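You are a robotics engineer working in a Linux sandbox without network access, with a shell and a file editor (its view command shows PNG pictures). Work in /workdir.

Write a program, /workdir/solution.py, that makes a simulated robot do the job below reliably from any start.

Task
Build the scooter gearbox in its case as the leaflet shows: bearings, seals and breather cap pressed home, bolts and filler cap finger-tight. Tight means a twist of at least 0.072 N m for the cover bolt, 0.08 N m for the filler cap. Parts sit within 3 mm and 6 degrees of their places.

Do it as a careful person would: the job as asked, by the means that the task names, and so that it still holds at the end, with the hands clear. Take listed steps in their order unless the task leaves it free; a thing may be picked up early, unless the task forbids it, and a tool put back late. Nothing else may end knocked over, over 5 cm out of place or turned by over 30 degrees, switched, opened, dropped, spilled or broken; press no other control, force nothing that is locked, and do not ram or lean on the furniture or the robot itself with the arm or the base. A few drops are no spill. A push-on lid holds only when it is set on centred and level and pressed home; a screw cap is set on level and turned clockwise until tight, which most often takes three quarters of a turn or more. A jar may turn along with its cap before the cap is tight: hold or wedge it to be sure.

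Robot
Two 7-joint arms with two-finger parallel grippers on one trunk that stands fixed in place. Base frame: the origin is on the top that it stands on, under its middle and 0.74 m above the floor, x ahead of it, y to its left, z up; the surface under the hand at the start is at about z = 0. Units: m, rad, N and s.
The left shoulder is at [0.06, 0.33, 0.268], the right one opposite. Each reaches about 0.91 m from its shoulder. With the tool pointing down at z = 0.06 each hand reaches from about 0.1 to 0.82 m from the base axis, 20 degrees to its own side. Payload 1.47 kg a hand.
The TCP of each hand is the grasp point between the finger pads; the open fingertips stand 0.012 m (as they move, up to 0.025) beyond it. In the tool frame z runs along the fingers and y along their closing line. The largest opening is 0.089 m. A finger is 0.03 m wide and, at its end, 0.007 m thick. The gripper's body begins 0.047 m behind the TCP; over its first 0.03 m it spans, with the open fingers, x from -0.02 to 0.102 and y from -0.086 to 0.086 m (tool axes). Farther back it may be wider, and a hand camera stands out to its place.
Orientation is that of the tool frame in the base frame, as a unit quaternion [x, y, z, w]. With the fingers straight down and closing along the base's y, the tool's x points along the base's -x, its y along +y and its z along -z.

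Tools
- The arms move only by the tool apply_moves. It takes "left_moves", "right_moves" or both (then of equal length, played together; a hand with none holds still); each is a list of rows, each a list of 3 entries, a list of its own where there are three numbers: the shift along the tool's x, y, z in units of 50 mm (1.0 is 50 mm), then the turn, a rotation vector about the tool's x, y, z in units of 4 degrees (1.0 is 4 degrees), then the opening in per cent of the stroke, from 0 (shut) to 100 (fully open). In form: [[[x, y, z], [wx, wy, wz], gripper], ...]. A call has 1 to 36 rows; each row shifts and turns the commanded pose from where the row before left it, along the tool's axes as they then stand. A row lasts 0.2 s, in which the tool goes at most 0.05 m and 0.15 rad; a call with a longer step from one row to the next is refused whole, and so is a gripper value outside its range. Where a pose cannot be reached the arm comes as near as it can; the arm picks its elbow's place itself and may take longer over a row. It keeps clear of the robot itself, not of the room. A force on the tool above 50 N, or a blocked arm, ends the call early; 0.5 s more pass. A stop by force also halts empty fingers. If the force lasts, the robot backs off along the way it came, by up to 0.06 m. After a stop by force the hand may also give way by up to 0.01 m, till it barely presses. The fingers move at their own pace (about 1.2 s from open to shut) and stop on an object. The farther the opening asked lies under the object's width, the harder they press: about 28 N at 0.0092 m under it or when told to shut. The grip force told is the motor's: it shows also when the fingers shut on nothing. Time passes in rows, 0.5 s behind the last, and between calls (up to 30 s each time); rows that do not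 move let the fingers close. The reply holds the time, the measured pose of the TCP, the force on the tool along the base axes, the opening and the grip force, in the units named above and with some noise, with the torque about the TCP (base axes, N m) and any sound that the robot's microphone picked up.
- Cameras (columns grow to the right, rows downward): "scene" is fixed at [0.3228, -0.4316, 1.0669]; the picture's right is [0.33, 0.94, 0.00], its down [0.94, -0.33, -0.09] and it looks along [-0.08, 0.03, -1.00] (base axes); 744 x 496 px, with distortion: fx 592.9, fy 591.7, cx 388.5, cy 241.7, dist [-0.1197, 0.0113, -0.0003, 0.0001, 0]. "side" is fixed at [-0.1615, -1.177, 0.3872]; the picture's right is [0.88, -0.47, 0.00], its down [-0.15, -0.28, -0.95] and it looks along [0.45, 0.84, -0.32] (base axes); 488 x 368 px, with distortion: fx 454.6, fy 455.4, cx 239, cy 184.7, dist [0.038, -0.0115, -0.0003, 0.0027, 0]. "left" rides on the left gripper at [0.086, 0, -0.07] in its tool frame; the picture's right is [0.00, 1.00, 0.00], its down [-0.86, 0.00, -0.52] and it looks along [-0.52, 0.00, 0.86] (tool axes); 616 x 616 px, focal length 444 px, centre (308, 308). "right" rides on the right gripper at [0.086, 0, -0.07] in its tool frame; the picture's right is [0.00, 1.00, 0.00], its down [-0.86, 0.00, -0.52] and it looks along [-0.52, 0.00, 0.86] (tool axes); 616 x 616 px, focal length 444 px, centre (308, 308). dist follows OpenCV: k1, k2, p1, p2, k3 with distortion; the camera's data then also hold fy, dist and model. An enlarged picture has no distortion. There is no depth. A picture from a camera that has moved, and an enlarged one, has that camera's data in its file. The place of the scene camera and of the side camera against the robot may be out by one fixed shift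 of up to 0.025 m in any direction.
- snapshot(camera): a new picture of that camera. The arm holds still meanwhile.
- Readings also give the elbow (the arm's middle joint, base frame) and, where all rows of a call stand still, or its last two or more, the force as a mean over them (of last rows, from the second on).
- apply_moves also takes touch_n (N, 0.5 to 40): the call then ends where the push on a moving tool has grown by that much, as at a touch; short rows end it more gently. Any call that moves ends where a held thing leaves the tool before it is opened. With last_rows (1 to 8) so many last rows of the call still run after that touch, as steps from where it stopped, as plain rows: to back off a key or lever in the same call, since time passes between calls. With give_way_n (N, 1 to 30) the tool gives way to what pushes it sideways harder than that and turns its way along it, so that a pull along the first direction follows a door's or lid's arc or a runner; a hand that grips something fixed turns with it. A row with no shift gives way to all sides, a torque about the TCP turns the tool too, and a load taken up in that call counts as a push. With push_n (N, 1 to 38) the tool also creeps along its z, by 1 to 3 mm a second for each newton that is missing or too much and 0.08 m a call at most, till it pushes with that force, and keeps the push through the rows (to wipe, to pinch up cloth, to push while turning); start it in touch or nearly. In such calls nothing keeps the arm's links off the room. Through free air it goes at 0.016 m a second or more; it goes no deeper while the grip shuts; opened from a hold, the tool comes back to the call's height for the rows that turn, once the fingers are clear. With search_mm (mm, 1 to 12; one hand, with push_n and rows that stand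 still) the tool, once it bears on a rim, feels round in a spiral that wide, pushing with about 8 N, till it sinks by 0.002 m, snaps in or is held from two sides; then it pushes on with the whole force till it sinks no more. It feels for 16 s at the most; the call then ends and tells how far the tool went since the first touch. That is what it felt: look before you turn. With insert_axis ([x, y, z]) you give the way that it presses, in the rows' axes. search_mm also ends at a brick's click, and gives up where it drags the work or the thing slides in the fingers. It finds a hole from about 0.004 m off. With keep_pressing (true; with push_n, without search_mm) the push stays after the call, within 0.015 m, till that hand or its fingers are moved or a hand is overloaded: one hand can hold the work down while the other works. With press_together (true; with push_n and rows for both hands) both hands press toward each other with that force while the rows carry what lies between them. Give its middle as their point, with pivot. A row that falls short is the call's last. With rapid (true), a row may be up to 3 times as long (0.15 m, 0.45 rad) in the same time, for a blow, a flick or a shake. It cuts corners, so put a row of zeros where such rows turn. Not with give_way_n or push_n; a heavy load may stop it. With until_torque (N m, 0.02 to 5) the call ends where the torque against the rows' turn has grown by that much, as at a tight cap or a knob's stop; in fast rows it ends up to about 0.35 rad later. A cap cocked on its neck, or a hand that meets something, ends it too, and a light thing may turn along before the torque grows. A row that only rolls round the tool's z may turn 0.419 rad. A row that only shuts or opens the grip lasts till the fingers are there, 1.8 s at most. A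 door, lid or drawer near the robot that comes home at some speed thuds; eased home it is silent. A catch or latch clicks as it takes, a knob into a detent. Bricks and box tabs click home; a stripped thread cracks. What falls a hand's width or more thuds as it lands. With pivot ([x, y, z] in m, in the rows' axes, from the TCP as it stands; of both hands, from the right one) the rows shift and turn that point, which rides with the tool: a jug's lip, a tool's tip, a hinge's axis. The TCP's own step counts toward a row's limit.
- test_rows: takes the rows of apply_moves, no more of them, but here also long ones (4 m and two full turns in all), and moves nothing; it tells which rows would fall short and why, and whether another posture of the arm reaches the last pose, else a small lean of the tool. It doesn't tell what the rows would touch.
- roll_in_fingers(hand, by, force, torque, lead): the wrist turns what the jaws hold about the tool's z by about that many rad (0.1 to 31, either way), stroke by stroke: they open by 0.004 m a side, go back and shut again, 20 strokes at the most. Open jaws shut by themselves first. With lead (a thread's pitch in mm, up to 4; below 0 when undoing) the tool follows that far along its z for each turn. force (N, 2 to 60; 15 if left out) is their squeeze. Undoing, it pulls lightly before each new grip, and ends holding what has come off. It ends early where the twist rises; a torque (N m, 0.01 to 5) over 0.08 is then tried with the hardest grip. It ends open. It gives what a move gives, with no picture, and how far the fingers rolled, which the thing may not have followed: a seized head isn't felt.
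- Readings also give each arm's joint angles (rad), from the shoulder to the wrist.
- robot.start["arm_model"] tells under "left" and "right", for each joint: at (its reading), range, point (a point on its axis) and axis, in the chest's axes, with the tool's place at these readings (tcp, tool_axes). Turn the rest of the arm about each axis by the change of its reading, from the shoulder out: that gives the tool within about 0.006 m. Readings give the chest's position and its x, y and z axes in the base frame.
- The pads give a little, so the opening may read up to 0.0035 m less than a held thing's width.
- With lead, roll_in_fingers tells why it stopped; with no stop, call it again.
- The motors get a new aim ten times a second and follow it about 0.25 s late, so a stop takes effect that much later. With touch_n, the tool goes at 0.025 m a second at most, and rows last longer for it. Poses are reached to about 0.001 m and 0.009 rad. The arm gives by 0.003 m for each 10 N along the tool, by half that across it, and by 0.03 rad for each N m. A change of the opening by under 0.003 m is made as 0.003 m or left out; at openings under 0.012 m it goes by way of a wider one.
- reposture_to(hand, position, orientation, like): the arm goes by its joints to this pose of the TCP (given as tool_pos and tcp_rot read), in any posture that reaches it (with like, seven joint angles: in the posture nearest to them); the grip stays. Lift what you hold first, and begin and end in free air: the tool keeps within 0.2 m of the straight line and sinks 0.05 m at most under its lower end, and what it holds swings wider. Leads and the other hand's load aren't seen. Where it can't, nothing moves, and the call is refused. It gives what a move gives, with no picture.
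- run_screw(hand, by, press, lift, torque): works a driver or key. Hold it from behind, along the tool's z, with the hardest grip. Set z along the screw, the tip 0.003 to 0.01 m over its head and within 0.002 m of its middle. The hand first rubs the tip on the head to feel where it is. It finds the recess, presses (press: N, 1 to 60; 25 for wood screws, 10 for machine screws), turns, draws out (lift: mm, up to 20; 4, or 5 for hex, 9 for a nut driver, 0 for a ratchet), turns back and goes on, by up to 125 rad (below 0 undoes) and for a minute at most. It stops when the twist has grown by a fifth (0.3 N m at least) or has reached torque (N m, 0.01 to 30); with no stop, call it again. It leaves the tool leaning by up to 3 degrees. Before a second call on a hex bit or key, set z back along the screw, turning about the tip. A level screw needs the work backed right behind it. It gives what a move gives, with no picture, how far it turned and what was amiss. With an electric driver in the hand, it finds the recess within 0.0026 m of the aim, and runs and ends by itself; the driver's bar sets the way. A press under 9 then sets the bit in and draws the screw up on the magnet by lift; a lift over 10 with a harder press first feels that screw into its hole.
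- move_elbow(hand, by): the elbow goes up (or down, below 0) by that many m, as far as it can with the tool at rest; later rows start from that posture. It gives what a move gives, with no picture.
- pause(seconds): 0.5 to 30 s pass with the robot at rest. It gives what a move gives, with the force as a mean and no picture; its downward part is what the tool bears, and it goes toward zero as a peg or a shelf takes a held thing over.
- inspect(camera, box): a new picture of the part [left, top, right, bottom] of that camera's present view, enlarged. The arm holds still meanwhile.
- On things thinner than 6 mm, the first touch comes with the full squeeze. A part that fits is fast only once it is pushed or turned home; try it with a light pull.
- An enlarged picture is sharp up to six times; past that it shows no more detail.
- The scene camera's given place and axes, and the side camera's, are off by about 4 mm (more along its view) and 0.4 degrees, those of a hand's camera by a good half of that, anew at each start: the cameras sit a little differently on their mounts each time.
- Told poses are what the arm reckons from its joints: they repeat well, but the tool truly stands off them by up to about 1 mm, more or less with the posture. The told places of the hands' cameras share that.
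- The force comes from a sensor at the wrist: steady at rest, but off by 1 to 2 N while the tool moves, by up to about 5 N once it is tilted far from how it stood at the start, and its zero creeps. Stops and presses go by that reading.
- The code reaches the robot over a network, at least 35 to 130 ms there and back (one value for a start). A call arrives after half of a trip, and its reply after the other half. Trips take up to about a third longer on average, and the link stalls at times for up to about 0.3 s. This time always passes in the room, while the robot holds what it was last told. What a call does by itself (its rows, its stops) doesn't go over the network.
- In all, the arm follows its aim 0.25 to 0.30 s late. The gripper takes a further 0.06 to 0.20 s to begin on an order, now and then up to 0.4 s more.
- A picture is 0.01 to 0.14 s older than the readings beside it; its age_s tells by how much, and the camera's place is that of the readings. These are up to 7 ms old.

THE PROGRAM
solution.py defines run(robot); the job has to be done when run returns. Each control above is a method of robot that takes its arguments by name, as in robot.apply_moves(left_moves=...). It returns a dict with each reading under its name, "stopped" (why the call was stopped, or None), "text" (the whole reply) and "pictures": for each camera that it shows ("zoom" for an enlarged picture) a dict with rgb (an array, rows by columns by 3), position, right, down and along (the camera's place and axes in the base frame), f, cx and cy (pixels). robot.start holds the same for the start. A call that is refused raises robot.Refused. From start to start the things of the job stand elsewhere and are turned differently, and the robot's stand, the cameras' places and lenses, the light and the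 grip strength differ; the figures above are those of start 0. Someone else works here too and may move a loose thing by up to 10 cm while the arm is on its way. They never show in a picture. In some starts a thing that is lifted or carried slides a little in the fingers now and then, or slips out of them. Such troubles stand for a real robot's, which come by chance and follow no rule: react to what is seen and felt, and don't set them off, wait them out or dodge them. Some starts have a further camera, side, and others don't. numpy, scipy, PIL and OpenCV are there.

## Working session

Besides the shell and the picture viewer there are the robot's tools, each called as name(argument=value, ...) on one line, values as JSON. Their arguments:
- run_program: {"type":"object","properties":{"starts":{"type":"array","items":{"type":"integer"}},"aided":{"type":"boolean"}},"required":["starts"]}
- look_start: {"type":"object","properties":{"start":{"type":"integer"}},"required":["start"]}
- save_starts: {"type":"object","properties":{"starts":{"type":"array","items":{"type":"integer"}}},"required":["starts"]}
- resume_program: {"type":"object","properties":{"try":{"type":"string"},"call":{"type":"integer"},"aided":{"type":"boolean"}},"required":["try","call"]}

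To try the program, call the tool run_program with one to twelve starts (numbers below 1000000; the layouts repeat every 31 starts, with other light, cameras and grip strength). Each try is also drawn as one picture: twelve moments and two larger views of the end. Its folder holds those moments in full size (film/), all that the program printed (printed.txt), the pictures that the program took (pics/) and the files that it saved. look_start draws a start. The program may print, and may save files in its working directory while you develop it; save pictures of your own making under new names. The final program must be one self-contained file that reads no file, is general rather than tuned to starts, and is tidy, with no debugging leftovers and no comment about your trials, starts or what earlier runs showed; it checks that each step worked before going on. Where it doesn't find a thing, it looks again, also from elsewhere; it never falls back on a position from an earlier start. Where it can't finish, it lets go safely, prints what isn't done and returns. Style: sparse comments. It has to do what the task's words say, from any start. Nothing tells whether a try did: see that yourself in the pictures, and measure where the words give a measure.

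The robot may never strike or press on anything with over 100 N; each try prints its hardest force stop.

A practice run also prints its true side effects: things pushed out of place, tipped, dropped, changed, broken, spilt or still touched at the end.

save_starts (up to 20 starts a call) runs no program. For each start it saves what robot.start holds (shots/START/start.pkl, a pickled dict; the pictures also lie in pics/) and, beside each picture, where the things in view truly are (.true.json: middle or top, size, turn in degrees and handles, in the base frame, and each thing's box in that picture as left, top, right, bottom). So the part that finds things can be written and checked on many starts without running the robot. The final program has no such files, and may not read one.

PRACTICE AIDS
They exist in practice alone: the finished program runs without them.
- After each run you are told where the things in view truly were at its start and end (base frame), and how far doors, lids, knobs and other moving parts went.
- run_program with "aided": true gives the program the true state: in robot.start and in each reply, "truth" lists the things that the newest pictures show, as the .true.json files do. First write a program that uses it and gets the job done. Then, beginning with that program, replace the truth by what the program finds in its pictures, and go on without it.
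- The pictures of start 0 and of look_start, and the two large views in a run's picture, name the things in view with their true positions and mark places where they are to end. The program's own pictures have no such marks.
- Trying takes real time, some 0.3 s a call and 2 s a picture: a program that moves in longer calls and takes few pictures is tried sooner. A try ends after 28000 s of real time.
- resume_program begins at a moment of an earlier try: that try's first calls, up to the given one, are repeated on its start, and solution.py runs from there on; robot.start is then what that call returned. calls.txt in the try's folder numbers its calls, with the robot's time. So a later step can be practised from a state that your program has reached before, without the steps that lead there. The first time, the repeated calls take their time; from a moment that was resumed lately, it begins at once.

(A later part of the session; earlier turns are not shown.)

```bash
cd /workdir && cat src/f_job.py
```

```text
# The job

@dataclass(frozen=True)
class Grasp:
    """The fingertips go depth below the part's top and close on width, at a spot and in one of the turns.

    They come opened by play more than that, and the hand leans about the part's x axis.
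    A hand with a pitch takes the part with the lower corners of the fingers alone.
    """
    depth: float
    width: float
    turns: tuple = tuple(range(0, 360, 10))
    spot: tuple = (0.0, 0.0)
    play: float = 12.0
    lean: float = 0.0
    pitch: float = 0.0

    @property
    def opening(self):
        return self.width + self.play

    def tool_at(self, place, yaw):
        tilt = tilt_of(place)
        lean = np.cross((0, 0, 1), place[:3, 2]) / np.sinc(tilt / np.pi) * (4 * DEG < tilt < 90 * DEG)
        tips = pose(carry(place, (*self.spot, -self.depth)), lean - self.lean * place[:3, 0])
        return tips @ upright(0, 0, 0, yaw, self.pitch) @ pose((-14 * bool(self.pitch), 0, -tip_reach(self.width)))

    def by_corners(self, depth):
        """The grasp for a part that stands out from what is round it by no more than depth."""
        return replace(self, depth=depth, turns=self.turns if any(self.spot) else Grasp.turns, play=5, pitch=14 * DEG)


@dataclass(frozen=True)
class Seat:
    """Where a part belongs: a spot on the case's plan and the height of its top.

    The hand comes turned by turn degrees against the case. On its way down the part passes gates: at each it may
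    catch at the first height over its home and is through at the second. It is lowered to stop over its home, or
    until it bears with limit N. It is then let go, pressed with the fingers opened to press, or screwed with a lead.
    """
    kind: Kind
    spot: tuple
    height: float
    turn: float
    gates: tuple
    stop: float
    limit: float = 6.0
    press: float = None
    lead: float = None

    def takes(self, place, home):
        """Whether a part with that pose needs no more than its pressing or screwing."""
        proud = self.gates[-1][1] if self.lead or self.press is not None else 2
        x, y, z = (place - home)[:3, 3]
        return np.hypot(x, y) < 2.5 and z < proud + 0.5 and tilt_of(place) < 5 * DEG


GRASPS = {
    LARGE_BEARING: Grasp(6.5, 39.6), MEDIUM_BEARING: Grasp(6, 34.6), SMALL_BEARING: Grasp(5.5, 31.6),
    OUTPUT_SHAFT: Grasp(28, 16.6), INPUT_SHAFT: Grasp(28, 14.7), COUNTERSHAFT: Grasp(10.5, 14.7),
    FINAL_GEAR: Grasp(8.5, 30), WASHER: Grasp(4.5, 26, (90, 270)), DOWEL: Grasp(12.5, 12),
    GASKET: Grasp(5, 6.3, (-4, 176), (-3.5, -49.3)), COVER: Grasp(-3.3, 36.2, (90, 270), INPUT, lean=7 * DEG),
    BOLT: Grasp(6.5, 13, tuple(range(30, 360, 60)), play=10),
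    OUTPUT_SEAL: Grasp(5, 32), INPUT_SEAL: Grasp(5, 26), BREATHER: Grasp(9, 14.5),
    FILLER: Grasp(8, 24.5, tuple(range(0, 360, 20))),
}
SEATS = (
    Seat(SMALL_BEARING, INPUT, 25.7, 0, ((8, 5.5),), 4.3, press=0),
    Seat(MEDIUM_BEARING, COUNTER, 26.7, 180, ((8, 5),), 3.8, press=0),
    Seat(LARGE_BEARING, OUTPUT, 27.7, 180, ((8, 4.5),), 3.3, press=0),
    Seat(OUTPUT_SHAFT, OUTPUT, 112, 180, ((8, 2),), 0),
    Seat(INPUT_SHAFT, INPUT, 100, 0, ((8, 2),), 0),
    Seat(COUNTERSHAFT, COUNTER, 71, 180, ((14, 10.5), (8, 2)), 0),
    Seat(FINAL_GEAR, OUTPUT, 65, 180, ((69, 64.5), (20, 15), (3, 2.5)), -1),
    Seat(WASHER, COUNTER, 60, 180, ((13, 6),), 4),
    Seat(DOWEL, DOWEL_HOLES[0], 73.6, 285, ((8, 6.5),), 3, 13, press=0),
    Seat(DOWEL, DOWEL_HOLES[1], 73.6, 105, ((8, 6.5),), 3, 13, press=0),
    Seat(GASKET, (0, 0), 65.3, 0, ((10, 7.5),), 5, 2),
    Seat(COVER, (0, 0), 71.1, 0, ((47, 41), (35, 29), (9, 1.8)), -1.5, 8),
    *(Seat(BOLT, hole, 82, turn, ((25, 20), (11, 10.5)), 6, 4, lead=1.25)
      for hole, turn in zip(BOLT_HOLES, (205, 230, 215, 265))),
    Seat(OUTPUT_SEAL, OUTPUT, 88.4, 180, ((32.6, 27), (5, 3.8)), 1.5, press=19.5),
    Seat(INPUT_SEAL, INPUT, 88.4, 180, ((20.6, 15), (5, 3.8)), 1.5, press=17.5),
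    Seat(BREATHER, NIPPLE, 89.5, 270, ((8.3, 5.5),), 1, press=0),
    Seat(FILLER, FILLER_HOLE, 88.6, 180, ((7, 6.1),), 2.5, 4, lead=1.5),
)
PROBES = ((0, 0), (0.9, 0), (-0.9, 0), (0, 0.9), (0, -0.9), (1.8, 0), (-1.8, 0), (1.2, 1.5), (-1.2, -1.5),
          (1.2, -1.5), (-1.2, 1.5))
SLIDE = (1.5, 0.3, 3, 2.5 * DEG, 5 * DEG, 2 * DEG)
ODD_PLAY = 8.0
RACKED = (OUTPUT_SHAFT, INPUT_SHAFT, COUNTERSHAFT, WASHER, GASKET, BOLT)
PRESSED_RINGS = (SMALL_BEARING, MEDIUM_BEARING, LARGE_BEARING, OUTPUT_SEAL, INPUT_SEAL)
FLOOR = 24.0
FREE_SPOTS = tuple(product(range(80, 381, 30), (-700, -660, -620, -580)))
TIGHT = 0.12  # N m


@cache
def odd_holds(kind):
    """Other ways to hold a part: a merit, the tool's pose in the part's frame, the width, and the pose when set down.

    It is set down upright if the hold allows, or so nearly that it rights itself, or else on its side.
    """
    tip, holds, rests = tip_reach(GRASPS[kind].width), [], []
    stand = 3 if kind is WASHER else STAND_TOP
    axis = np.linspace((0, 0, -0.1), (0, 0, 0.1 - kind.height), 4 * kind.height)
    pad = np.array([(x, 0, tip - back) for x in range(-16, 17, 2) for back in range(-1, 36)])
    for tilt in (0, *(8, -8, 16, -16) * (kind not in RACKED), *(90, -90) * (kind.height > 1.5 * kind.radius)):
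        tilted = pose(turn=(0, tilt * DEG, 0)) @ pose((0, 0, kind.height / 2))
        floor = (stand - kind.raised if kind in RACKED and not tilt else -0.5 - 3 * (abs(tilt) > 45)) - kind.height
        rests.append((abs(tilt) / 8, pose((0, 0, -kind.height - lowest_of(kind, tilted))) @ tilted, floor))
    stations = np.arange(2, kind.height - 1, max(2, kind.height / 9)) if kind.height > 3 else [kind.height / 2]
    for lean, side, bite, station in product(range(-150, 151, 10), (-12, -9, 0, 9, 12), (1, 2.5, 4, 6, 9), stations):
        tool = pose((0, 0, -station), (0, np.pi - lean * DEG, 0)) @ pose((side, 0, bite - tip))
        x, _, z = carry(tool, pad).T
        width = 2 * np.sqrt(np.max(girth(kind.profile, z) ** 2 - x ** 2, initial=0))
        x, _, z = carry(inverse(tool), axis).T
        thick = 2 * girth(kind.profile, axis[:, 2]) > width - 2
        covered = np.sum((abs(x) < 14) & (abs(z - tip + 15) < 14.3) & thick) / 4
        if covered < min(3.5, 0.6 * kind.height) or width > 60 or z.min() < tip - 60:
            continue
        costs = [(cost + 3 * (np.pi - tilt_of(rest @ tool)) ** 2, rest) for cost, rest, floor in rests
                 if (rest @ tool)[2, 2] < -0.45 and carry(rest @ tool, hull(round(width)))[:, 2].min() > floor]
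        if costs:
            cost, rest = min(costs, key=FIRST)
            merit = min(covered, 10) / 2 + min(bite, 4) / 2 - abs(side) / 10 - station / 30 - cost
            holds.append((merit, tool, width, rest))
    return holds


def rolling_poses(kind, place, yaw):
    """The tool's poses before and after rolling a ring from its face onto its rim, and from there over."""
    x, y, table = place[:3, 3] - (0, 0, kind.height)
    tip = tip_reach(GRASPS[kind].width)
    return [[upright(x, y, table + height, yaw, pitch * DEG) @ pose((side, 0, bite - tip)) for pitch, height in ends]
            for side, bite, *ends in ((11.5, 2, (-64, kind.height / 2), (23, kind.radius)),
                                      (0, 4, (-28, kind.radius), (24, 0.6 * kind.radius + 0.4 * kind.height)))]


def raising_poses(place):
    """About where the tool will be to stand up a part that lies on its side, even if it rolls a little."""
    yaws = np.arctan2(place[1, 2], place[0, 2]) + np.array([-20, 20]) * DEG
    return [upright(*place[:3, 3], yaw, -60 * DEG) @ pose((0, 0, -15)) for yaw in yaws if tilt_of(place) > 45 * DEG]


def nearest_turn(kind, place, yaw):
    """The yaw nearest to the given one at which the fingers suit a part."""
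    if kind.period:
        yaw += min(wrap(yaw_of(place) + np.array(GRASPS[kind].turns) * DEG - yaw), key=abs)
    return yaw


def leeway(kind, across, along, tilt):
    return across, across, along, tilt, tilt, 0.05 if kind.period else 1e-3


class Fitter:
    def __init__(self, robot):
        self.hand = Hand(robot, "right")
        self.bench = Bench(self.hand)
        self.kind = None
        self.grasp = None
        self.origin = None
        self.held = None
        self.seen = None
        self.clearness = 0.0
        self.free = None
        self.home = None
        self.missed = []

    # Taking a part

    def at_seat(self, seat, turn):
        """The hand's pose at a seat; a part that fits only one way is held with that turn."""
        home = self.bench.case @ level(*seat.spot, seat.height - CASE.top)
        return self.grasp.tool_at(home, yaw_of(home) + (turn if seat.kind.flanged else seat.turn * DEG))

    def promise(self, tool, opening, discs, enough):
        """The room for the open fingers on their way to a pose; less if they missed the part with such a grip."""
        gap = min(enough, *(room(drawn_back(tool, by), opening, discs) for by in (0, 20)))
        return gap - sum(np.interp(apart(tool, other, 15), (0, 7, 25), (8, 5, 0)) for other in self.missed)

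    def best_grip(self, seat, place):
        """The best usual grip: its promise, the tool's pose, and a posture in which the wrist need not flip with it."""
        discs, grips = self.bench.obstacles(place), []
        for turn in np.array(self.grasp.turns) * DEG:
            tool, end = self.grasp.tool_at(place, yaw_of(place) + turn), self.at_seat(seat, turn)
            flipped = cramped(tool) or cramped(end) and distance(tool[:3, 3], SHOULDER) < FLIPPED_REACH
            wrists = [wrist_angle(tool, flipped), wrist_angle(end, flipped or cramped(end))]
            promise = self.promise(tool, self.grasp.opening, discs, 15)
            effort = abs(wrists[0] - wrists[1]) + 100 * np.maximum(np.abs(wrists) - 2.5, 0).sum()
            grips.append((promise - effort, promise, tool, flipped))
        _, promise, tool, flipped = max(grips, key=FIRST)
        return promise - 100 * (tilt_of(place) > 35 * DEG), tool, flipped

    def odd_grip(self, kind, place):
        """The best other grip: merit, promise, the poses of part and tool, the width, and the pose when set down."""
        discs, grips, best = self.bench.obstacles(place), [], (-100, -300)
        discs = discs[np.linalg.norm(discs[:, :2] - place[:2, 3], axis=1) < discs[:, 2] + 300]
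        spins = [level(0, 0, 0, turn * DEG + np.arctan2(place[2, 1], place[2, 0])) for turn in range(0, 360, 10)]
        for spin, (merit, hold, width, rest) in product(spins, odd_holds(kind)):
            tool = place @ spin @ hold
            if tool[2, 2] < -0.45 and abs(tool[2, 1]) < 0.6:
                grips.append((merit - 2 * (1 + tool[2, 2]) - 4 * abs(tool[2, 1]), tool, width, rest @ spin.T))
        for merit, tool, width, rest in sorted(grips, key=FIRST, reverse=True):
            if merit + 12 > best[0] and merit - strain(tool) + 12 > best[0]:
                promise = self.promise(tool, width + ODD_PLAY, discs, 6)
                best = max(best, (merit - strain(tool) + 2 * promise, promise, place, tool, width, rest), key=FIRST)
        return best

    def look_closely(self, kind, place):
        """The pose of a loose part as seen from just above it."""
        view = self.hand.view_of(carry(place, ((0, 0, 0), (0, 0, -kind.height))), kind.radius + 14)
        found, share = measure(view, kind, place, 14, leeway(kind, 2, 0.1, 0.004))
        for guess in (levelled(place), place) if self.hand.left_at is not None else ():
            other, better = measure(view, kind, at_rest(kind, guess), 14, leeway(kind, 2, 2, 0.05))
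            found, share = (at_rest(kind, other), better) if better > 1.1 * share else (at_rest(kind, found), share)
        dbg("look", kind.name, found[:3, 3] - place[:3, 3], found[2, 3] - kind.top, tilt_of(found) / DEG, share)
        if share < 0.4:
            raise Trouble(f"the {kind.name} is no longer where it was")
        return found

    def hover(self, kind, tool, flipped, opening):
        """Brings the open hand to above a pose."""
        self.hand.asked = opening
        self.bench.go_over(drawn_back(tool, self.grasp.depth + (110 if kind.flanged else 45)), flipped)

    def pick(self, seat, known):
        """Takes a part with its usual grip; one that does not lie well for that is set right instead."""
        hand, kind = self.hand, seat.kind
        self.bench.forget(known)
        self.bench.tried.append((kind, known[:3, 3]))
        if self.missed:
            hand.left_at = known[:3, 3]
        if kind.height < 3 and hand.left_at is not None:
            self.grasp = self.grasp.by_corners(kind.height)
        elif kind is WASHER and self.origin:
            known = known @ level(0, 0, 0, yaw_of(self.origin[0]) - yaw_of(known))
        grasp, (promise, tool, flipped) = self.grasp, self.best_grip(seat, known)
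        dbg("usual", promise, tilt_of(known) / DEG)
        awkward = promise < (-4 if hand.left_at is None else 1.5) or len(self.missed) > 3
        if awkward and kind.profile and (not grasp.pitch or tilt_of(known) > 10 * DEG):
            ways = [known] + [other_way_up(kind, known)] * (kind is DOWEL)
            _, other, *grip = max((self.odd_grip(kind, way) for way in ways), key=FIRST)
            dbg("odd", other, grip and (grip[1][:3, 2], grip[2], tilt_of(grip[3]) / DEG))
            if other > promise or other > 0:
                self.set_right(kind, *grip)
                raise Trouble(f"the {kind.name} had to be set right")
        if promise < -80:
            raise GiveUp(f"the {kind.name} lies where the fingers cannot take it")
        self.missed.append(tool)
        self.hover(kind, tool, flipped, grasp.opening)
        place = self.look_closely(kind, known)
        yaw = nearest_turn(kind, place, yaw_of(tool))
        self.origin = self.origin or (place, yaw)
        self.close_on(kind, grasp.tool_at(place, yaw), grasp.width, max(2.5, grasp.depth - kind.height + 1))
        self.learn_hold(kind, place)
        self.lift()

    def close_on(self, kind, tool, width, slack, squeeze=STROKE):
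        hand = self.hand
        if not hand.line(drawn_back(tool, abs(self.grasp.depth) + 12), step=15, touch_n=5):
            hand.line(tool, step=3, rest=1, touch_n=5)
        if hand.xyz[2] > tool[2, 3] + slack:
            raise Trouble(f"the fingers met something beside the {kind.name}")
        if self.grasp.pitch:
            hand.shift(z=-2.5, step=1.5, touch_n=2)
            hand.shift(z=-1)
        hand.grip(max(width - squeeze, 0))
        dbg("grip", hand.opening, hand.xyz - tool[:3, 3], hand.force, hand.grip_force)
        if not width - 2.5 < hand.opening < width + slack or hand.grip_force < 2:
            raise Trouble(f"the fingers missed the {kind.name}")
        self.kind = kind

    def lift(self):
        self.hand.holds = self.hand.opening
        self.hand.shift(z=25, step=5)
        self.missed.clear()
        self.bench.trust_last_try()

    def learn_hold(self, kind, place):
        """Measures the gripped part while it still rests, so that its height is known."""
        hand = self.hand
< truncated lines 284-383 >
...me), hand.force - free)

    def enter(self, home, yaw, gates, stop, limit, sweep=1.0):
        """Takes the part down through the gates, feeling round for each one at which it catches."""
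        hand, held = self.hand, self.held
        self.free = hand.force
        for number, (mouth, through) in enumerate(gates):
            for tried, (x, y) in enumerate(PROBES):
                if tried or not number:
                    shift = sweep * level(0, 0, 0, yaw)[:3, :2] @ (x, y)
                    self.line_up(self.holding_at(pose(shift) @ home, yaw, mouth + 2))
                elif self.over(home) > mouth + 4:
                    hand.shift(z=mouth + 2 - self.over(home), step=2, touch_n=4)
                self.feed(home, through - 1.2 if number + 1 < len(gates) else stop, limit)
                if self.over(home) < through:
                    break
                hand.ease()
                hand.shift(z=max(mouth + 5 - self.over(home), 3), step=2)
                self.check_hold()
                if tilt_of(inverse(held) @ self.held) > 6 * DEG:
                    raise Trouble(f"the {self.kind.name} has been pushed askew in the fingers")
            else:
                raise Trouble(f"the {self.kind.name} does not go into its seat")

    def let_go(self, play):
        hand = self.hand
        hand.ease()
        hand.grip(hand.opening + play)
        hand.shift(z=abs(self.grasp.depth) + 10, step=5)

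    def press(self, seat, home, yaw):
        """Presses a part home with the fingertips."""
        hand = self.hand
        tool = upright(*home[:3, 3] + (0, 0, tip_reach(seat.press)), yaw)
        hand.grip(seat.press)
        if hand.tips > home[2, 3] + 30:
            hand.line(pose((0, 0, 20)) @ tool, step=10, touch_n=4)
        hand.line(pose((0, 0, -2)) @ tool, step=1.5, touch_n=4)
        dbg("touch", hand.tips - home[2, 3])
        for force in (15, 28, 38, 46, 49):
            if hand.snapped or force > 40 and hand.tips < home[2, 3] + 0.7:
                break
            hand.bear_down(force)
            dbg("press", hand.tips - home[2, 3], hand.force, hand.snapped)
        proud = hand.tips - home[2, 3]
        hand.ease()
        hand.shift(z=10, step=5)
        if not hand.snapped and proud > (2 if seat.kind is DOWEL else 1.2):
            raise Trouble(f"the {seat.kind.name} stands proud of its seat")

    def sight(self, kind, home, above):
        """The pose of a part that stands about so far above its home, and the share of its edges that show."""
        view = self.hand.view_of(carry(pose((0, 0, above)) @ home, kind.edges[:, :3]), 8)
        guesses = [pose((0, 0, above + step)) @ home for step in (0, -2, 2, 4)]
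        if 0 < kind.period < np.pi:
            guesses = [best_turn(view, kind.edges, guess, kind.period)[1] for guess in guesses]
        fits = [fit([view], kind.edges, guess, leeway(kind, 0.5, 1, 0.01), (1.5, 0.7, 0.3)) for guess in guesses]
        place, share = max(fits, key=SECOND)
        dbg("sight", kind.name, (place - home)[:3, 3], place[:2, 2] / DEG, share)
        return place, share

    def screw(self, seat, home, above):
        """Runs a part that stands so far above its home down its thread and tightens it."""
        hand, kind, stopped = self.hand, seat.kind, False
        hand.ease()
        for _ in range(9):
            if not hand.holds:
                hand.grip(self.grasp.width + 8)
                place, share = self.sight(kind, home, above)
                if share < 0.3:
                    raise Trouble(f"the {kind.name} does not show in its hole")
                above = place[2, 3] - home[2, 3]
                yaw = yaw_of(hand.pose) + 60 * DEG * (hand.reading("joint angles")[6] > -1.8)
                hand.line(self.grasp.tool_at(place, nearest_turn(kind, place, yaw)), step=3)
                if stopped and self.tighten():
                    hand.shift(z=self.grasp.depth + 10, step=5)
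                    return
            rolled, stopped = hand.roll(13, seat.lead)
            above = max(above - seat.lead * rolled / (2 * np.pi), 0)
        raise Trouble(f"the {kind.name} does not come tight")

    def tighten(self):
        """Turns the part in small steps until it holds a steady twist."""
        hand, opening = self.hand, self.hand.opening
        twists, zero = [], hand.twist
        hand.grip(0)
        while len(twists) < 20 and not (len(twists) > 2 and min(twists[-3:]) > TIGHT):
            hand.line(hand.aim @ pose(turn=(0, 0, 1.5 * DEG)))
            twists.append(hand.twist - zero)
        dbg("twists", zero, np.array(twists), hand.opening)
        hand.grip(opening)
        return min(twists[-3:]) > TIGHT

    def confirm(self, seat, home):
        kind = seat.kind
        self.hand.rise_to(seat.height + (120 if kind.flanged else 70), step=15)
        place, share = self.sight(kind, home, 0)
        proud = seat.press is None and place[2, 3] > home[2, 3] + (3.5 if seat.lead else 2)
        if share < 0.35 or proud or tilt_of(place) > 4.5 * DEG:
            raise Trouble(f"the {kind.name} does not sit in its place")

    # Starting over

    def set_down(self, place, yaw):
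        """Lowers the held part onto the table or into its stand and lets go of it."""
        hand = self.hand
        try:
            self.check_hold()
            self.enter(place, yaw, ((18, 5),), -1, 4, 1.5)
        except Trouble:
            if not hand.holds:
                raise
            hand.line(self.holding_at(place, yaw, -2), step=1.5, touch_n=3)
        down = self.over(place) < 6
        self.let_go(6)
        if down:
            self.bench.loose.append((self.kind, place))
            hand.left_at = None

    def resting_place(self, rest):
        """A place and a yaw of the hand for setting down the held part, which will have the pose rest there."""
        kind, discs = self.kind, self.bench.standing()
        stands = tilt_of(rest) < 45 * DEG
        if stands and kind in RACKED:
            places = [self.origin[0] if self.origin else level(*self.bench.last_seen[kind])]
        else:
            places = [level(*spot, kind.height) for spot in FREE_SPOTS]
            places.sort(key=lambda place: -clearance(kind, place, discs))

        def merit(option):
            tool = self.holding_at(*option)
            wrist_out = distance(wrist_of(tool), SHOULDER) - distance(tool[:3, 3], SHOULDER)
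            return sum(min(room(each, self.hand.opening + 6, discs), 15) - strain(each)
                       for each in (tool, *raising_poses(tool @ self.held @ rest))) + wrist_out / 100

        return max(product(places[:6], np.arange(0, 360, 15) * DEG), key=merit)

    def set_right(self, kind, place, tool, width, rest):
        """Takes a part that lies badly with an odd grip and sets it down where and as it can be taken better."""
        hand = self.hand
        self.missed.append(tool)
        self.hover(kind, tool, cramped(tool), width + ODD_PLAY)
        self.close_on(kind, tool, width, 4.6)
        self.held, self.seen = inverse(hand.pose) @ place @ inverse(rest), None
        self.held[1, 3] = 0
        self.lift()
        place, yaw = self.resting_place(rest)
        tool = self.holding_at(place, yaw)
        dbg("rest", place[:3, 3], yaw / DEG, tilt_of(rest) / DEG, tool[:3, 2])
        self.bench.go_over(pose((0, 0, 45)) @ tool, cramped(tool), 260)
        self.set_down(place, yaw)
        if tilt_of(rest) > 45 * DEG:
            self.bench.forget(place)
            hand.left_at = place[:3, 3]

    def comes_out(self, seat, yaw):
        """Tries a ring in its seat with a light grip and a light pull; if it comes, the hand holds it."""
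        hand, kind = self.hand, seat.kind
        self.grasp = grasp = self.grasp.by_corners(min(self.grasp.depth, seat.height - FLOOR))
        for squeeze in (3, *(2, 1.6, 1.2) * 5):
            hand.grip(grasp.opening)
            with suppress(Trouble):
                self.close_on(kind, grasp.tool_at(self.home, yaw), grasp.width, 2.5, squeeze)
                self.learn_hold(kind, self.home)
                hand.holds = hand.opening
                if hand.shift(z=12, step=1.5, touch_n=6):
                    break
                return True
        self.let_go(3)
        return False

    def turn_over(self, kind):
        """Sets the held ring down where there is room and rolls it over onto its other face."""
        hand, width, discs = self.hand, GRASPS[kind].width, self.bench.standing()
        places = [level(*spot, kind.height) for spot in FREE_SPOTS]

        def merit(option):
            tools = [tool for ends in rolling_poses(kind, *option) for tool in ends]
            gaps = [room(tool @ pose((0, 0, -back)), width + 6, discs) for tool in tools for back in (0, 100)]
            return min(*gaps, clearance(kind, option[0], discs) - 15, 20) - 3 * max(map(strain, tools))

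        place, yaw = max(product(places, np.arange(0, 360, 20) * DEG), key=merit)
        dbg("turn over", place[:3, 3], yaw / DEG, merit((place, yaw)))
        self.origin = place, yaw
        hand.rise_to(self.bench.built_up + kind.height + 35, step=5)
        self.take_to(place, yaw, 30)
        self.set_down(place, yaw)
        self.bench.forget(place)
        hand.left_at = place[:3, 3]
        hand.grip(width + 6)
        hand.through([pose((0, 0, 35)) @ tool for tool in (hand.aim, rolling_poses(kind, place, yaw)[0][0])])
        for start, end in rolling_poses(kind, self.look_closely(kind, place), yaw):
            hand.line(pose((0, 0, 4)) @ start, step=6, touch_n=4)
            hand.line(start, step=1.5, touch_n=3)
            hand.grip(0)
            dbg("rolling", hand.opening, hand.xyz - start[:3, 3], hand.force)
            if abs(hand.opening - width) > 2.5:
                break
            hand.through([pose((0, 0, 12)) @ tool for tool in (start, end)])
            hand.line(pose((0, 0, -2)) @ end, step=1.5, touch_n=2)
            hand.ease()
            dbg("rolled", hand.opening, hand.xyz - end[:3, 3], hand.force)
            hand.grip(width + 4)

    def back_off(self):
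        """Puts back what the hand still holds and takes the open hand away."""
        hand = self.hand
        with suppress(Trouble):
            if hand.holds and self.seen is not None:
                hand.ease()
                hand.rise_to(self.bench.built_up + self.kind.height + 30, step=5)
                self.take_to(*self.origin, 30)
                self.set_down(*self.origin)
        with suppress(Trouble):
            if hand.holds:
                hand.line(at_height(hand.aim, 30), step=5, touch_n=4)
        hand.holds = 0.0
        with suppress(Trouble):
            hand.ease()
            if hand.grip_force > 2:
                hand.grip(min(hand.opening + 6, STROKE))
            hand.line(drawn_back(hand.aim, 30), step=5)

    def revisit(self, seat):
        """The pose of a part that left the fingers at its seat, if it is still there."""
        kind, mouth = seat.kind, seat.gates[0][0]
        tool = self.at_seat(seat, 0)
        self.hover(kind, pose((0, 0, mouth)) @ tool, cramped(tool), self.grasp.opening)
        self.home = self.locate(seat)
        view = self.hand.view_of(carry(self.home, ((0, 0, 0), (0, 0, mouth))), kind.radius + 12)
        guesses = [pose((0, 0, z)) @ self.home for z in np.arange(0, mouth + 4, 4)]
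        place, share = max((measure(view, kind, guess, 6, leeway(kind, 2, 2, 0.05)) for guess in guesses),
                           key=SECOND)
        dbg("revisit", (place - self.home)[:3, 3], place[:2, 2] / DEG, share, view.tinted(replace(kind, probes=kind.probes[:1]), place))
        if share < 0.5 or view.tinted(replace(kind, probes=kind.probes[:1]), place) < 0.3:
            return None
        if kind.profile and distance(place[:3, 3], self.home[:3, 3]) > 2.5:
            score, leaning = self.bench.examine(kind, kind.middle(place)[:2], 80, 20)
            return at_rest(kind, leaning) if score > SURE else place
        return place

    def find(self, seat):
        """Where the part is: at its seat if it left the fingers there, where it has fallen, or where it was seen."""
        place, left_at = None, self.hand.left_at
        if left_at is not None and distance(left_at, self.home[:3, 3]) < 30 + np.hypot(*GRASPS[seat.kind].spot):
            place = self.revisit(seat)
        if left_at is not None and place is None:
            place = self.bench.hunt(seat.kind, left_at)
        return self.bench.where(seat.kind) if place is None else place

    def attempt(self, seat):
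        hand, kind, self.grasp = self.hand, seat.kind, GRASPS[seat.kind]
        place, yaw = self.find(seat), yaw_of(self.at_seat(seat, 0))
        dbg("found", kind.middle(place), tilt_of(place) / DEG)
        if seat.takes(place, self.home):
            self.hover(kind, self.grasp.tool_at(place, yaw), cramped(self.at_seat(seat, 0)), self.grasp.opening)
        else:
            self.pick(seat, place)
            self.home = self.bring(seat, yaw)
            hand.snapped = False
            self.enter(self.home, yaw, seat.gates, seat.stop, seat.limit)
            place = hand.pose @ self.held
            if not seat.lead:
                self.let_go(3 if seat.height < CASE.top and seat.press is not None else 6)
        if seat.lead:
            self.screw(seat, self.home, (place - self.home)[2, 3])
        elif seat.press is not None:
            self.press(seat, self.home, yaw)
            if kind in PRESSED_RINGS and not hand.snapped and self.comes_out(seat, yaw):
                self.turn_over(kind)
                raise Trouble(f"the {kind.name} did not hold and has been turned over")
            if kind is not DOWEL and not hand.snapped:
                print(f"The {kind.name} is down in its seat, but was not heard to snap in.")
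        self.confirm(seat, self.home)

    def install(self, seat):
        hand, bench, kind = self.hand, self.bench, seat.kind
        self.home = bench.case @ level(*seat.spot, seat.height - CASE.top)
        self.origin, self.missed, hand.left_at, hand.snapped = None, [], None, False
        for _ in range(15):
            try:
                self.attempt(seat)
                break
            except (Trouble, hand.robot.Refused, ValueError, cv2.error) as trouble:
                dbg("TROUBLE", trouble)
                print(f"{trouble}; starting over")
                self.back_off()
        else:
            raise GiveUp(f"the {kind.name} could not be fitted")
        bench.wanted[kind] -= 1
        bench.fitted.append((kind, self.home))
        bench.built_up = max(bench.built_up, seat.height)
        if kind.flanged:
            bench.layer = (kind, seat.height)

    def prepare(self):
        for shift in (0, 30, -30):
            self.bench = Bench(self.hand)
            with suppress(Trouble):
                self.bench.survey(shift)
                self.bench.calibrate()
                return self.bench.note_stands()
        raise GiveUp("the case could not be measured")
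```

```bash
cd /workdir && sed -n 280,385p src/f_job.py; cat src/g_run.py
```

```text
    def learn_hold(self, kind, place):
        """Measures the gripped part while it still rests, so that its height is known."""
        hand = self.hand
        view = hand.view_of(carry(place, kind.edges[:, :3]), 8)
        doubt = 0.01 if hand.left_at is None or abs(lowest_of(kind, place)) < 0.1 else 1
        resting, self.clearness = fit([view], kind.edges, place, leeway(kind, 2, doubt, 0.02), (2, 1, 0.5, 0.25))
        seen = fit([view], kind.edges, resting, leeway(kind, 1, 1, 0.02))[0]
        self.held, self.seen = inverse(hand.pose) @ resting, inverse(hand.pose) @ seen
        dbg("ref", (inverse(hand.pose) @ place)[:3, 3], self.held[:3, 3], self.seen[:3, 3], self.seen[:2, 2] / DEG, self.clearness)
        if self.clearness < 0.25:
            raise Trouble(f"the fingers have no proper hold of the {kind.name}")

    def check_hold(self):
        """Measures how the part has shifted in the fingers."""
        if self.seen is None:
            return
        hand, kind = self.hand, self.kind
        expected = hand.pose @ self.seen
        view = hand.view_of(carry(expected, kind.edges[:, :3]), 8)
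        reaches = (4, 2, 1, 0.5, 0.25) if kind.flanged else (1, 0.5, 0.25)
        place, share = fit([view], kind.edges, expected, leeway(kind, 1, 1, 0.02), reaches)
        if share < 0.85 * self.clearness:
            guesses = search_about(view, kind, expected, hand.pose @ pose((0, 0, 21)), SLIDE)
            other, better = max((fit([view], kind.edges, guess, leeway(kind, 1, 1, 0.04)) for guess in guesses),
                                key=SECOND)
            dbg("wide", share, better)
            if better > 1.15 * share:
                place, share = other, better
        seen = inverse(hand.pose) @ place
        shift = (seen - self.seen)[:3, 3]
        sight = (self.seen[:3, 3] - LENS) / np.linalg.norm(self.seen[:3, 3] - LENS)
        dbg("hold", self.held[:3, 3], shift, np.cross(shift, sight)[1], seen[:2, 2] / DEG, share)
        if share < 0.45 * self.clearness:
            raise Trouble(f"the {kind.name} sits badly in the fingers")
        if not kind.flanged and abs(np.cross(shift, sight)[1]) < 0.35:
            # Distance from the lens is the least sure, so it is kept unless the part has moved across the picture.
            shift -= sight * (shift @ sight)
            seen[:3, 3] = self.seen[:3, 3] + shift
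        self.held = seen if kind.flanged else pose(self.held[:3, 3] + shift, turn_of(seen))
        self.seen = seen

    # Setting it in

    def locate(self, seat):
        """Measures the case anew by its uppermost layer; gives a part's pose when home."""
        kind, height = self.bench.layer
        place, view = self.bench.case @ level(0, 0, height - CASE.top), self.hand.view()
        fits = [fit([view], kind.edges, place @ level(x, y, 0), (1, 1, 0.5, 0.002, 0.002, 0.003), (1.5, 0.7, 0.35))
                for x, y in product((0, -2.5, 2.5, -5, 5), repeat=2)]
        found, share = max(fits, key=lambda entry: entry[1] - 0.025 * apart(entry[0], place, 0))
        dbg("locate", found[:3, 3] - place[:3, 3], (yaw_of(found) - yaw_of(place)) / DEG, share)
        return (found if share > 0.22 else place) @ level(*seat.spot, seat.height - height)

    def holding_at(self, home, yaw, above=0.0):
        """The tool pose that holds the part level over its home; a round part is turned so that the hand has yaw."""
        if not self.kind.flanged:
            home = level(*home[:3, 3], yaw - yaw_of(inverse(self.held)))
        return pose((0, 0, above)) @ home @ inverse(self.held)

    def over(self, home):
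        """How far the held part is above its home."""
        return (self.hand.pose @ self.held)[2, 3] - home[2, 3]

    def take_to(self, place, yaw, above):
        tool = self.holding_at(place, yaw)
        flipped = cramped(tool) or self.hand.flipped and abs(wrist_angle(tool, True)) < 2.7
        self.bench.carry_to(pose((0, 0, above)) @ tool, flipped, self.kind, self.held)

    def bring(self, seat, yaw):
        """Brings the held part to just short of its seat and measures both; gives the part's pose when home."""
        hand = self.hand
        self.take_to(self.home, yaw, max(seat.gates[0][0], CASE.top + self.kind.height - seat.height) + 16)
        self.check_hold()
        if tilt_of(self.held) < 175 * DEG - self.grasp.lean - self.grasp.pitch:
            raise Trouble(f"the {self.kind.name} hangs askew in the fingers")
        if hand.line(self.holding_at(self.locate(seat), yaw, seat.gates[0][0] + 5), step=15, rest=1, touch_n=6):
            raise Trouble(f"the {self.kind.name} met something above its seat")
        self.check_hold()
        return self.locate(seat)

    def line_up(self, tool):
        """Goes to a pose just short of a gate and makes sure that the part's foot is centred there."""
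        hand, foot = self.hand, carry(self.held, (0, 0, -self.kind.height))
        aim = tool
        for _ in range(4):
            if hand.line(aim, step=3, touch_n=6):
                break
            miss = carry(hand.pose, foot) - carry(tool, foot)
            dbg("lined", miss)
            if np.hypot(*miss[:2]) < 0.4:
                break
            aim = pose(miss * (-0.5, -0.5, 0)) @ aim
            hand.shift(z=3)

    def feed(self, home, stop, limit):
        """Lowers the part in small steps, giving way sideways, until it is down to stop over its home or it bears."""
        hand, free = self.hand, self.free
        for _ in range(int(self.over(home) - stop) + 8):
            push = hand.force - free
            if self.over(home) < stop + 0.4 or push[2] > limit:
                break
            hand.shift(*0.2 * push[:2] * (np.hypot(*push[:2]) > 1), -1.3)
        dbg("fed", self.over(home), hand.force - free)

    def enter(self, home, yaw, gates, stop, limit, sweep=1.0):


def run(robot):
    fitter, spare = Fitter(robot), Hand(robot, "left")
    remaining = list(SEATS)
    try:
        spare.rise_to(390)
        spare.line(upright(320, 170, 400, -20 * DEG))
        fitter.prepare()
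        while remaining:
            fitter.install(remaining[0])
            remaining.pop(0)
    except Exception as trouble:
        print(f"Stopped: {trouble}. Not fitted: {', '.join(seat.kind.name for seat in remaining)}.")
        with suppress(robot.Refused):
            fitter.back_off()
    else:
        print("The gearbox is assembled.")
    with suppress(Trouble, robot.Refused):
        fitter.hand.rise_to(240)
```

```bash
cd /workdir && cat src/d_hand.py
```

```text
# The arm

STROKE = 88.8
SHOULDER = np.array([60.0, -330.0, 268.0])
FLIPPING_PLACE = upright(260, -430, 250, 90 * DEG)
FLIPPED_REACH = 540.0
GIVE = np.array([0.14, 0.14, 0.3])  # mm for each N


def tip_reach(opening):
    """How far the fingertips stand beyond the TCP."""
    return float(np.interp(opening, (0, 13, 27, 40, 53, 71, 89), (24.2, 24.8, 24.8, 24.0, 22.5, 18.2, 12.1)))


def bearing_of(point):
    return np.arctan2(point[1] - SHOULDER[1], point[0] - SHOULDER[0])


def wrist_of(tool):
    return carry(tool, (0, 0, -247))


def span(tool):
    """Distance from the shoulder to the wrist's centre when the wrist is not flipped."""
    wrist = wrist_of(tool)
    return float(np.hypot(distance(wrist, SHOULDER) - 76, wrist[2] - SHOULDER[2]))


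def cramped(tool):
    """Whether the elbow would have to fold past its end for a pose, unless the wrist is flipped."""
    return span(tool) < 146


def wrist_angle(tool, flipped):
    return wrap(bearing_of(wrist_of(tool)) + (0.75 if flipped else np.pi) - yaw_of(tool))


def strain(tool):
    """How awkward a pose is for the arm; 100 or more if it is out of reach."""
    inward = distance(tool[:3, 3], SHOULDER) - distance(wrist_of(tool), SHOULDER)
    beyond = span(tool) > 610 or inward > 150 or abs(wrist_angle(tool, cramped(tool))) > 2.7
    return 100 * beyond + 2 * cramped(tool) + max(inward, 0) / 30


def drawn_back(tool, by):
    """A pose moved back, as steeply as a part between the fingers allows."""
    way = tool[:3, (0, 2)] @ tool[2, (0, 2)]
    return pose(by * way / np.linalg.norm(way)) @ tool


def off_the_base(tool, least=215):
    """A pose moved out from the arm's base so far that the hand can turn freely."""
    out = tool[:2, 3] - SHOULDER[:2]
    return pose((*out * max(least / np.linalg.norm(out) - 1, 0), 0)) @ tool


def at_height(tool, height):
    return pose((0, 0, height - tool[2, 3])) @ tool


def between(start, end, step):
    """Poses along a straight line, one for each row."""
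    shift, turn = end[:3, 3] - start[:3, 3], turn_of(inverse(start) @ end)
    count = int(max(np.linalg.norm(shift) / step, np.linalg.norm(turn) / 0.14)) + 1
    return [pose(shift * i / count) @ start @ pose(turn=turn * i / count) for i in range(1, count + 1)]


class Arm:
    def __init__(self, start, side):
        self.model = model = start["arm_model"][side]
        self.chest = pose(1000 * np.asarray(start["chest position"]))
        self.tool = pose(1000 * np.asarray(model["tcp"]), turn_of(np.transpose(model["tool_axes"])))
        self.limits = np.transpose(model["range"])[:, :6] + [[0.05], [-0.05]]

    def forward(self, joints):
        chain = self.chest
        for at, point, axis, angle in zip(self.model["at"], self.model["point"], self.model["axis"], joints):
            pivot = 1000 * np.asarray(point)
            chain = chain @ pose(pivot, np.asarray(axis) * (angle - at)) @ pose(-pivot)
        return chain @ self.tool

    def posture(self, tool, flipped):
        """Joint angles for a tool pose, with the elbow up."""
        seed = np.array([0.8, -0.5, -0.6, 2.5, 2.7, -1] if flipped else [0, -0.5, 0, 2.5, 0, 1])
        seed[0] += bearing_of(tool[:3, 3])

        def misfit(joints):
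            error = inverse(tool) @ self.forward([*joints, 0])
            return np.r_[error[:3, 3], 200 * (error[:3, 2] - (0, 0, 1)), (joints - seed) * (0.3, 0.3, 3, 0.3, 6, 0.3)]

        joints = least_squares(misfit, seed, bounds=self.limits, ftol=1e-3).x
        return np.r_[joints, yaw_of(inverse(self.forward([*joints, 0])) @ tool)]


class Hand:
    def __init__(self, robot, side):
        self.robot, self.side = robot, side
        self.reply = robot.start
        self.asked = STROKE
        self.arm = Arm(robot.start, side) if 'arm_model' in robot.start else dev_arm(side)
        self.mount, self.gains = np.eye(4), np.ones(3)
        self.lens = None
        self.aim = self.pose
        self.holds = 0.0
        self.left_at = None
        self.snapped = False

    def reading(self, name):
        return np.asarray(self.reply[f"{self.side}_{name}"], float)

    @property
    def pose(self):
        return pose(1000 * self.reading("tool_pos"), Rotation.from_quat(self.reading("tcp_rot")).as_rotvec())

    @property
    def xyz(self):
        return self.pose[:3, 3]

    @property
    def opening(self):
        return 1000 * float(self.reading("opening"))

    @property
    def grip_force(self):
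        return float(self.reading("grip_force"))

    @property
    def tips(self):
        """Height of the fingertips."""
        return self.xyz[2] - tip_reach(self.opening)

    @property
    def force(self):
        return self.reading("force")

    @property
    def twist(self):
        return float(self.reading("torque")[2])

    @property
    def flipped(self):
        return bool(abs(self.reading("joint angles")[4]) > np.pi / 2)

    def use(self, control, **arguments):
        """Calls a control; gives the reason if it was stopped."""
        self.reply = getattr(self.robot, control)(**arguments)
        self.snapped |= any(line.startswith("heard") and "snap" in line for line in self.reply["text"].splitlines())
        if self.holds:
            self.left_at = self.xyz
        if self.holds and (self.opening < self.holds - 4 or self.grip_force < 0.5):
            self.aim, self.holds = self.pose, 0.0
            raise Trouble("the part slipped out of the fingers")
        if "out of reach" in self.reply["text"]:
            self.aim = self.pose
            raise OutOfReach("the arm cannot reach there")
        return self.reply["stopped"]

    def follow(self, path, **options):
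        """Takes the commanded pose through a list of poses, one for each row."""
        grip = float(np.clip(100 * self.asked / STROKE, 0, 100))
        stopped = None
        while path and not stopped:
            poses, path = [self.aim, *path[:36]], path[36:]
            steps = [inverse(a) @ b for a, b in zip(poses, poses[1:])]
            rows = [[list(np.round(step[:3, 3] / 50, 6)), list(np.round(turn_of(step) / (4 * DEG), 6)), grip]
                    for step in steps]
            stopped = self.use("apply_moves", **{f"{self.side}_moves": rows}, **options)
            self.aim = poses[-1]
        if stopped:
            self.aim = at_height(min(poses, key=lambda tool: apart(tool, self.pose, 50)), self.xyz[2])
        if np.linalg.norm(self.force) < 3 and apart(self.aim, self.pose, 100) > 2.5:
            self.aim = self.pose
        return stopped

    def stay(self, rows, **options):
        return self.follow([self.aim] * rows, **options)

    def line(self, target, step=40.0, rest=0, **options):
        return self.follow(between(self.aim, target, step) + [target] * rest, **options)

    def through(self, corners):
        legs = [leg for leg in zip([self.aim] + corners, corners) if not np.allclose(*leg, atol=1e-3)]
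        return self.follow([tool for leg in legs for tool in between(*leg, 45)] + corners[-1:])

    def arc(self, target, least):
        """Poses that lead round the arm's base to over a target, turning the way that the wrist allows."""
        first, last = off_the_base(self.aim, least), off_the_base(target, least)
        swing = wrap(bearing_of(last[:3, 3]) - bearing_of(first[:3, 3]))
        wrist = self.reading("joint angles")[6]
        turn = swing + wrist - wrap(wrist + swing - yaw_of(last) + yaw_of(first))
        lean = turn_of(inverse(level(0, 0, 0, turn) @ first) @ last)
        radii = [distance(tool[:3, 3], SHOULDER) for tool in (first, last)]
        length = np.hypot(max(radii) * swing, radii[1] - radii[0])
        corners = []
        for share in np.linspace(0, 1, int(max(length / 42, abs(turn) / 0.13)) + 2):
            corner = level(0, 0, 0, share * turn) @ first @ pose(turn=share * lean)
            spoke = level(*SHOULDER, bearing_of(first[:3, 3]) + share * swing)
            corner[:3, 3] = carry(spoke, (np.interp(share, (0, 1), radii), 0, 0))
            corners.append(corner)
        return [self.aim, *corners, target]

    def shift(self, x=0.0, y=0.0, z=0.0, **options):
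        return self.line(pose((x, y, z)) @ self.aim, **options)

    def rise_to(self, height, **options):
        if self.aim[2, 3] < height - 1:
            return self.shift(z=height - self.aim[2, 3], **options)
        return None

    def grip(self, opening):
        self.asked, self.holds = opening, 0.0
        self.stay(2)

    def roll(self, by, lead):
        """Screws clockwise, stroke by stroke; gives how far, and whether the twist rose."""
        self.holds = 0.0
        stopped = self.use("roll_in_fingers", hand=self.side, by=by, force=15, torque=0.1, lead=lead)
        self.aim, self.asked = self.pose, self.opening
        return float(self.reply["fingers rolled"]), bool(stopped)

    def bear_down(self, force):
        """Builds up a straight push, cancelling the side force that the arm's give brings."""
        for _ in range(8):
            wanting = force - self.force[2]
            if wanting < 1.5 or self.shift(*GIVE * (*self.force[:2], -min(wanting + 1, 13)), step=1.5):
                break

    def ease(self):
        """Takes the strain off the tool without moving it."""
        if np.linalg.norm(self.aim[:3, 3] - self.xyz) > 1.2:
            self.line(pose(self.xyz - self.aim[:3, 3]) @ self.aim, step=3)

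    def swing(self, target, flipped):
        """Goes through free air by the joints, in stages if the robot finds no way in one."""
        for stages in (1, 4, 8):
            try:
                way = np.linspace(self.reading("joint angles"), self.arm.posture(target, flipped), stages + 1)[1:]
                for tool, joints in zip([*map(self.arm.forward, way[:-1]), target], way):
                    orientation = Rotation.from_matrix(tool[:3, :3]).as_quat()
                    stopped = self.use("reposture_to", hand=self.side, position=list(tool[:3, 3] / 1000),
                                       orientation=list(orientation), like=list(joints))
                    self.aim = self.pose if stopped else tool
                    if stopped:
                        raise Trouble("the arm met something on its way")
                return
            except self.robot.Refused:
                continue
        self.line(target)

    def travel(self, target, flipped=False):
        if distance(self.xyz, SHOULDER) < 210:
            self.line(off_the_base(self.aim))
        if flipped != self.flipped:
            self.swing(FLIPPING_PLACE, self.flipped)
            self.swing(FLIPPING_PLACE, flipped)
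        self.swing(off_the_base(target), flipped)
        if distance(target[:3, 3], SHOULDER) < 215:
            self.line(target)

    def view(self, box=None):
        """Takes a picture. Once the lens's place on the hand is known, the picture is tied to the last reading."""
        if box is None:
            picture = self.robot.snapshot(camera=self.side)["pictures"][self.side]
        else:
            picture = self.robot.inspect(camera=self.side, box=[int(v) for v in box])["pictures"]["zoom"]
        view = View(picture, self.pose, self.mount, self.gains)
        if self.lens is not None:
            view.told = self.pose @ self.lens
        return view

    def view_of(self, points, margin):
        """An enlarged picture that takes in the points and a margin round them."""
        local = (carry(inverse(self.pose), np.atleast_2d(points)) - LENS) @ LENS_AXES
        depth = np.maximum(local[:, 2:], 20)
        uv = PIXELS / 2 + FOCAL * local[:, :2] / depth
        low, high = (uv - FOCAL * margin / depth).min(0), (uv + FOCAL * margin / depth).max(0)
        size = int(np.clip((high - low).max(), PIXELS / 6 + 1, PIXELS))
        left, top = np.clip((low + high - size) / 2, 0, PIXELS - size).astype(int)
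        return self.view((left, top, left + size, top + size))
```

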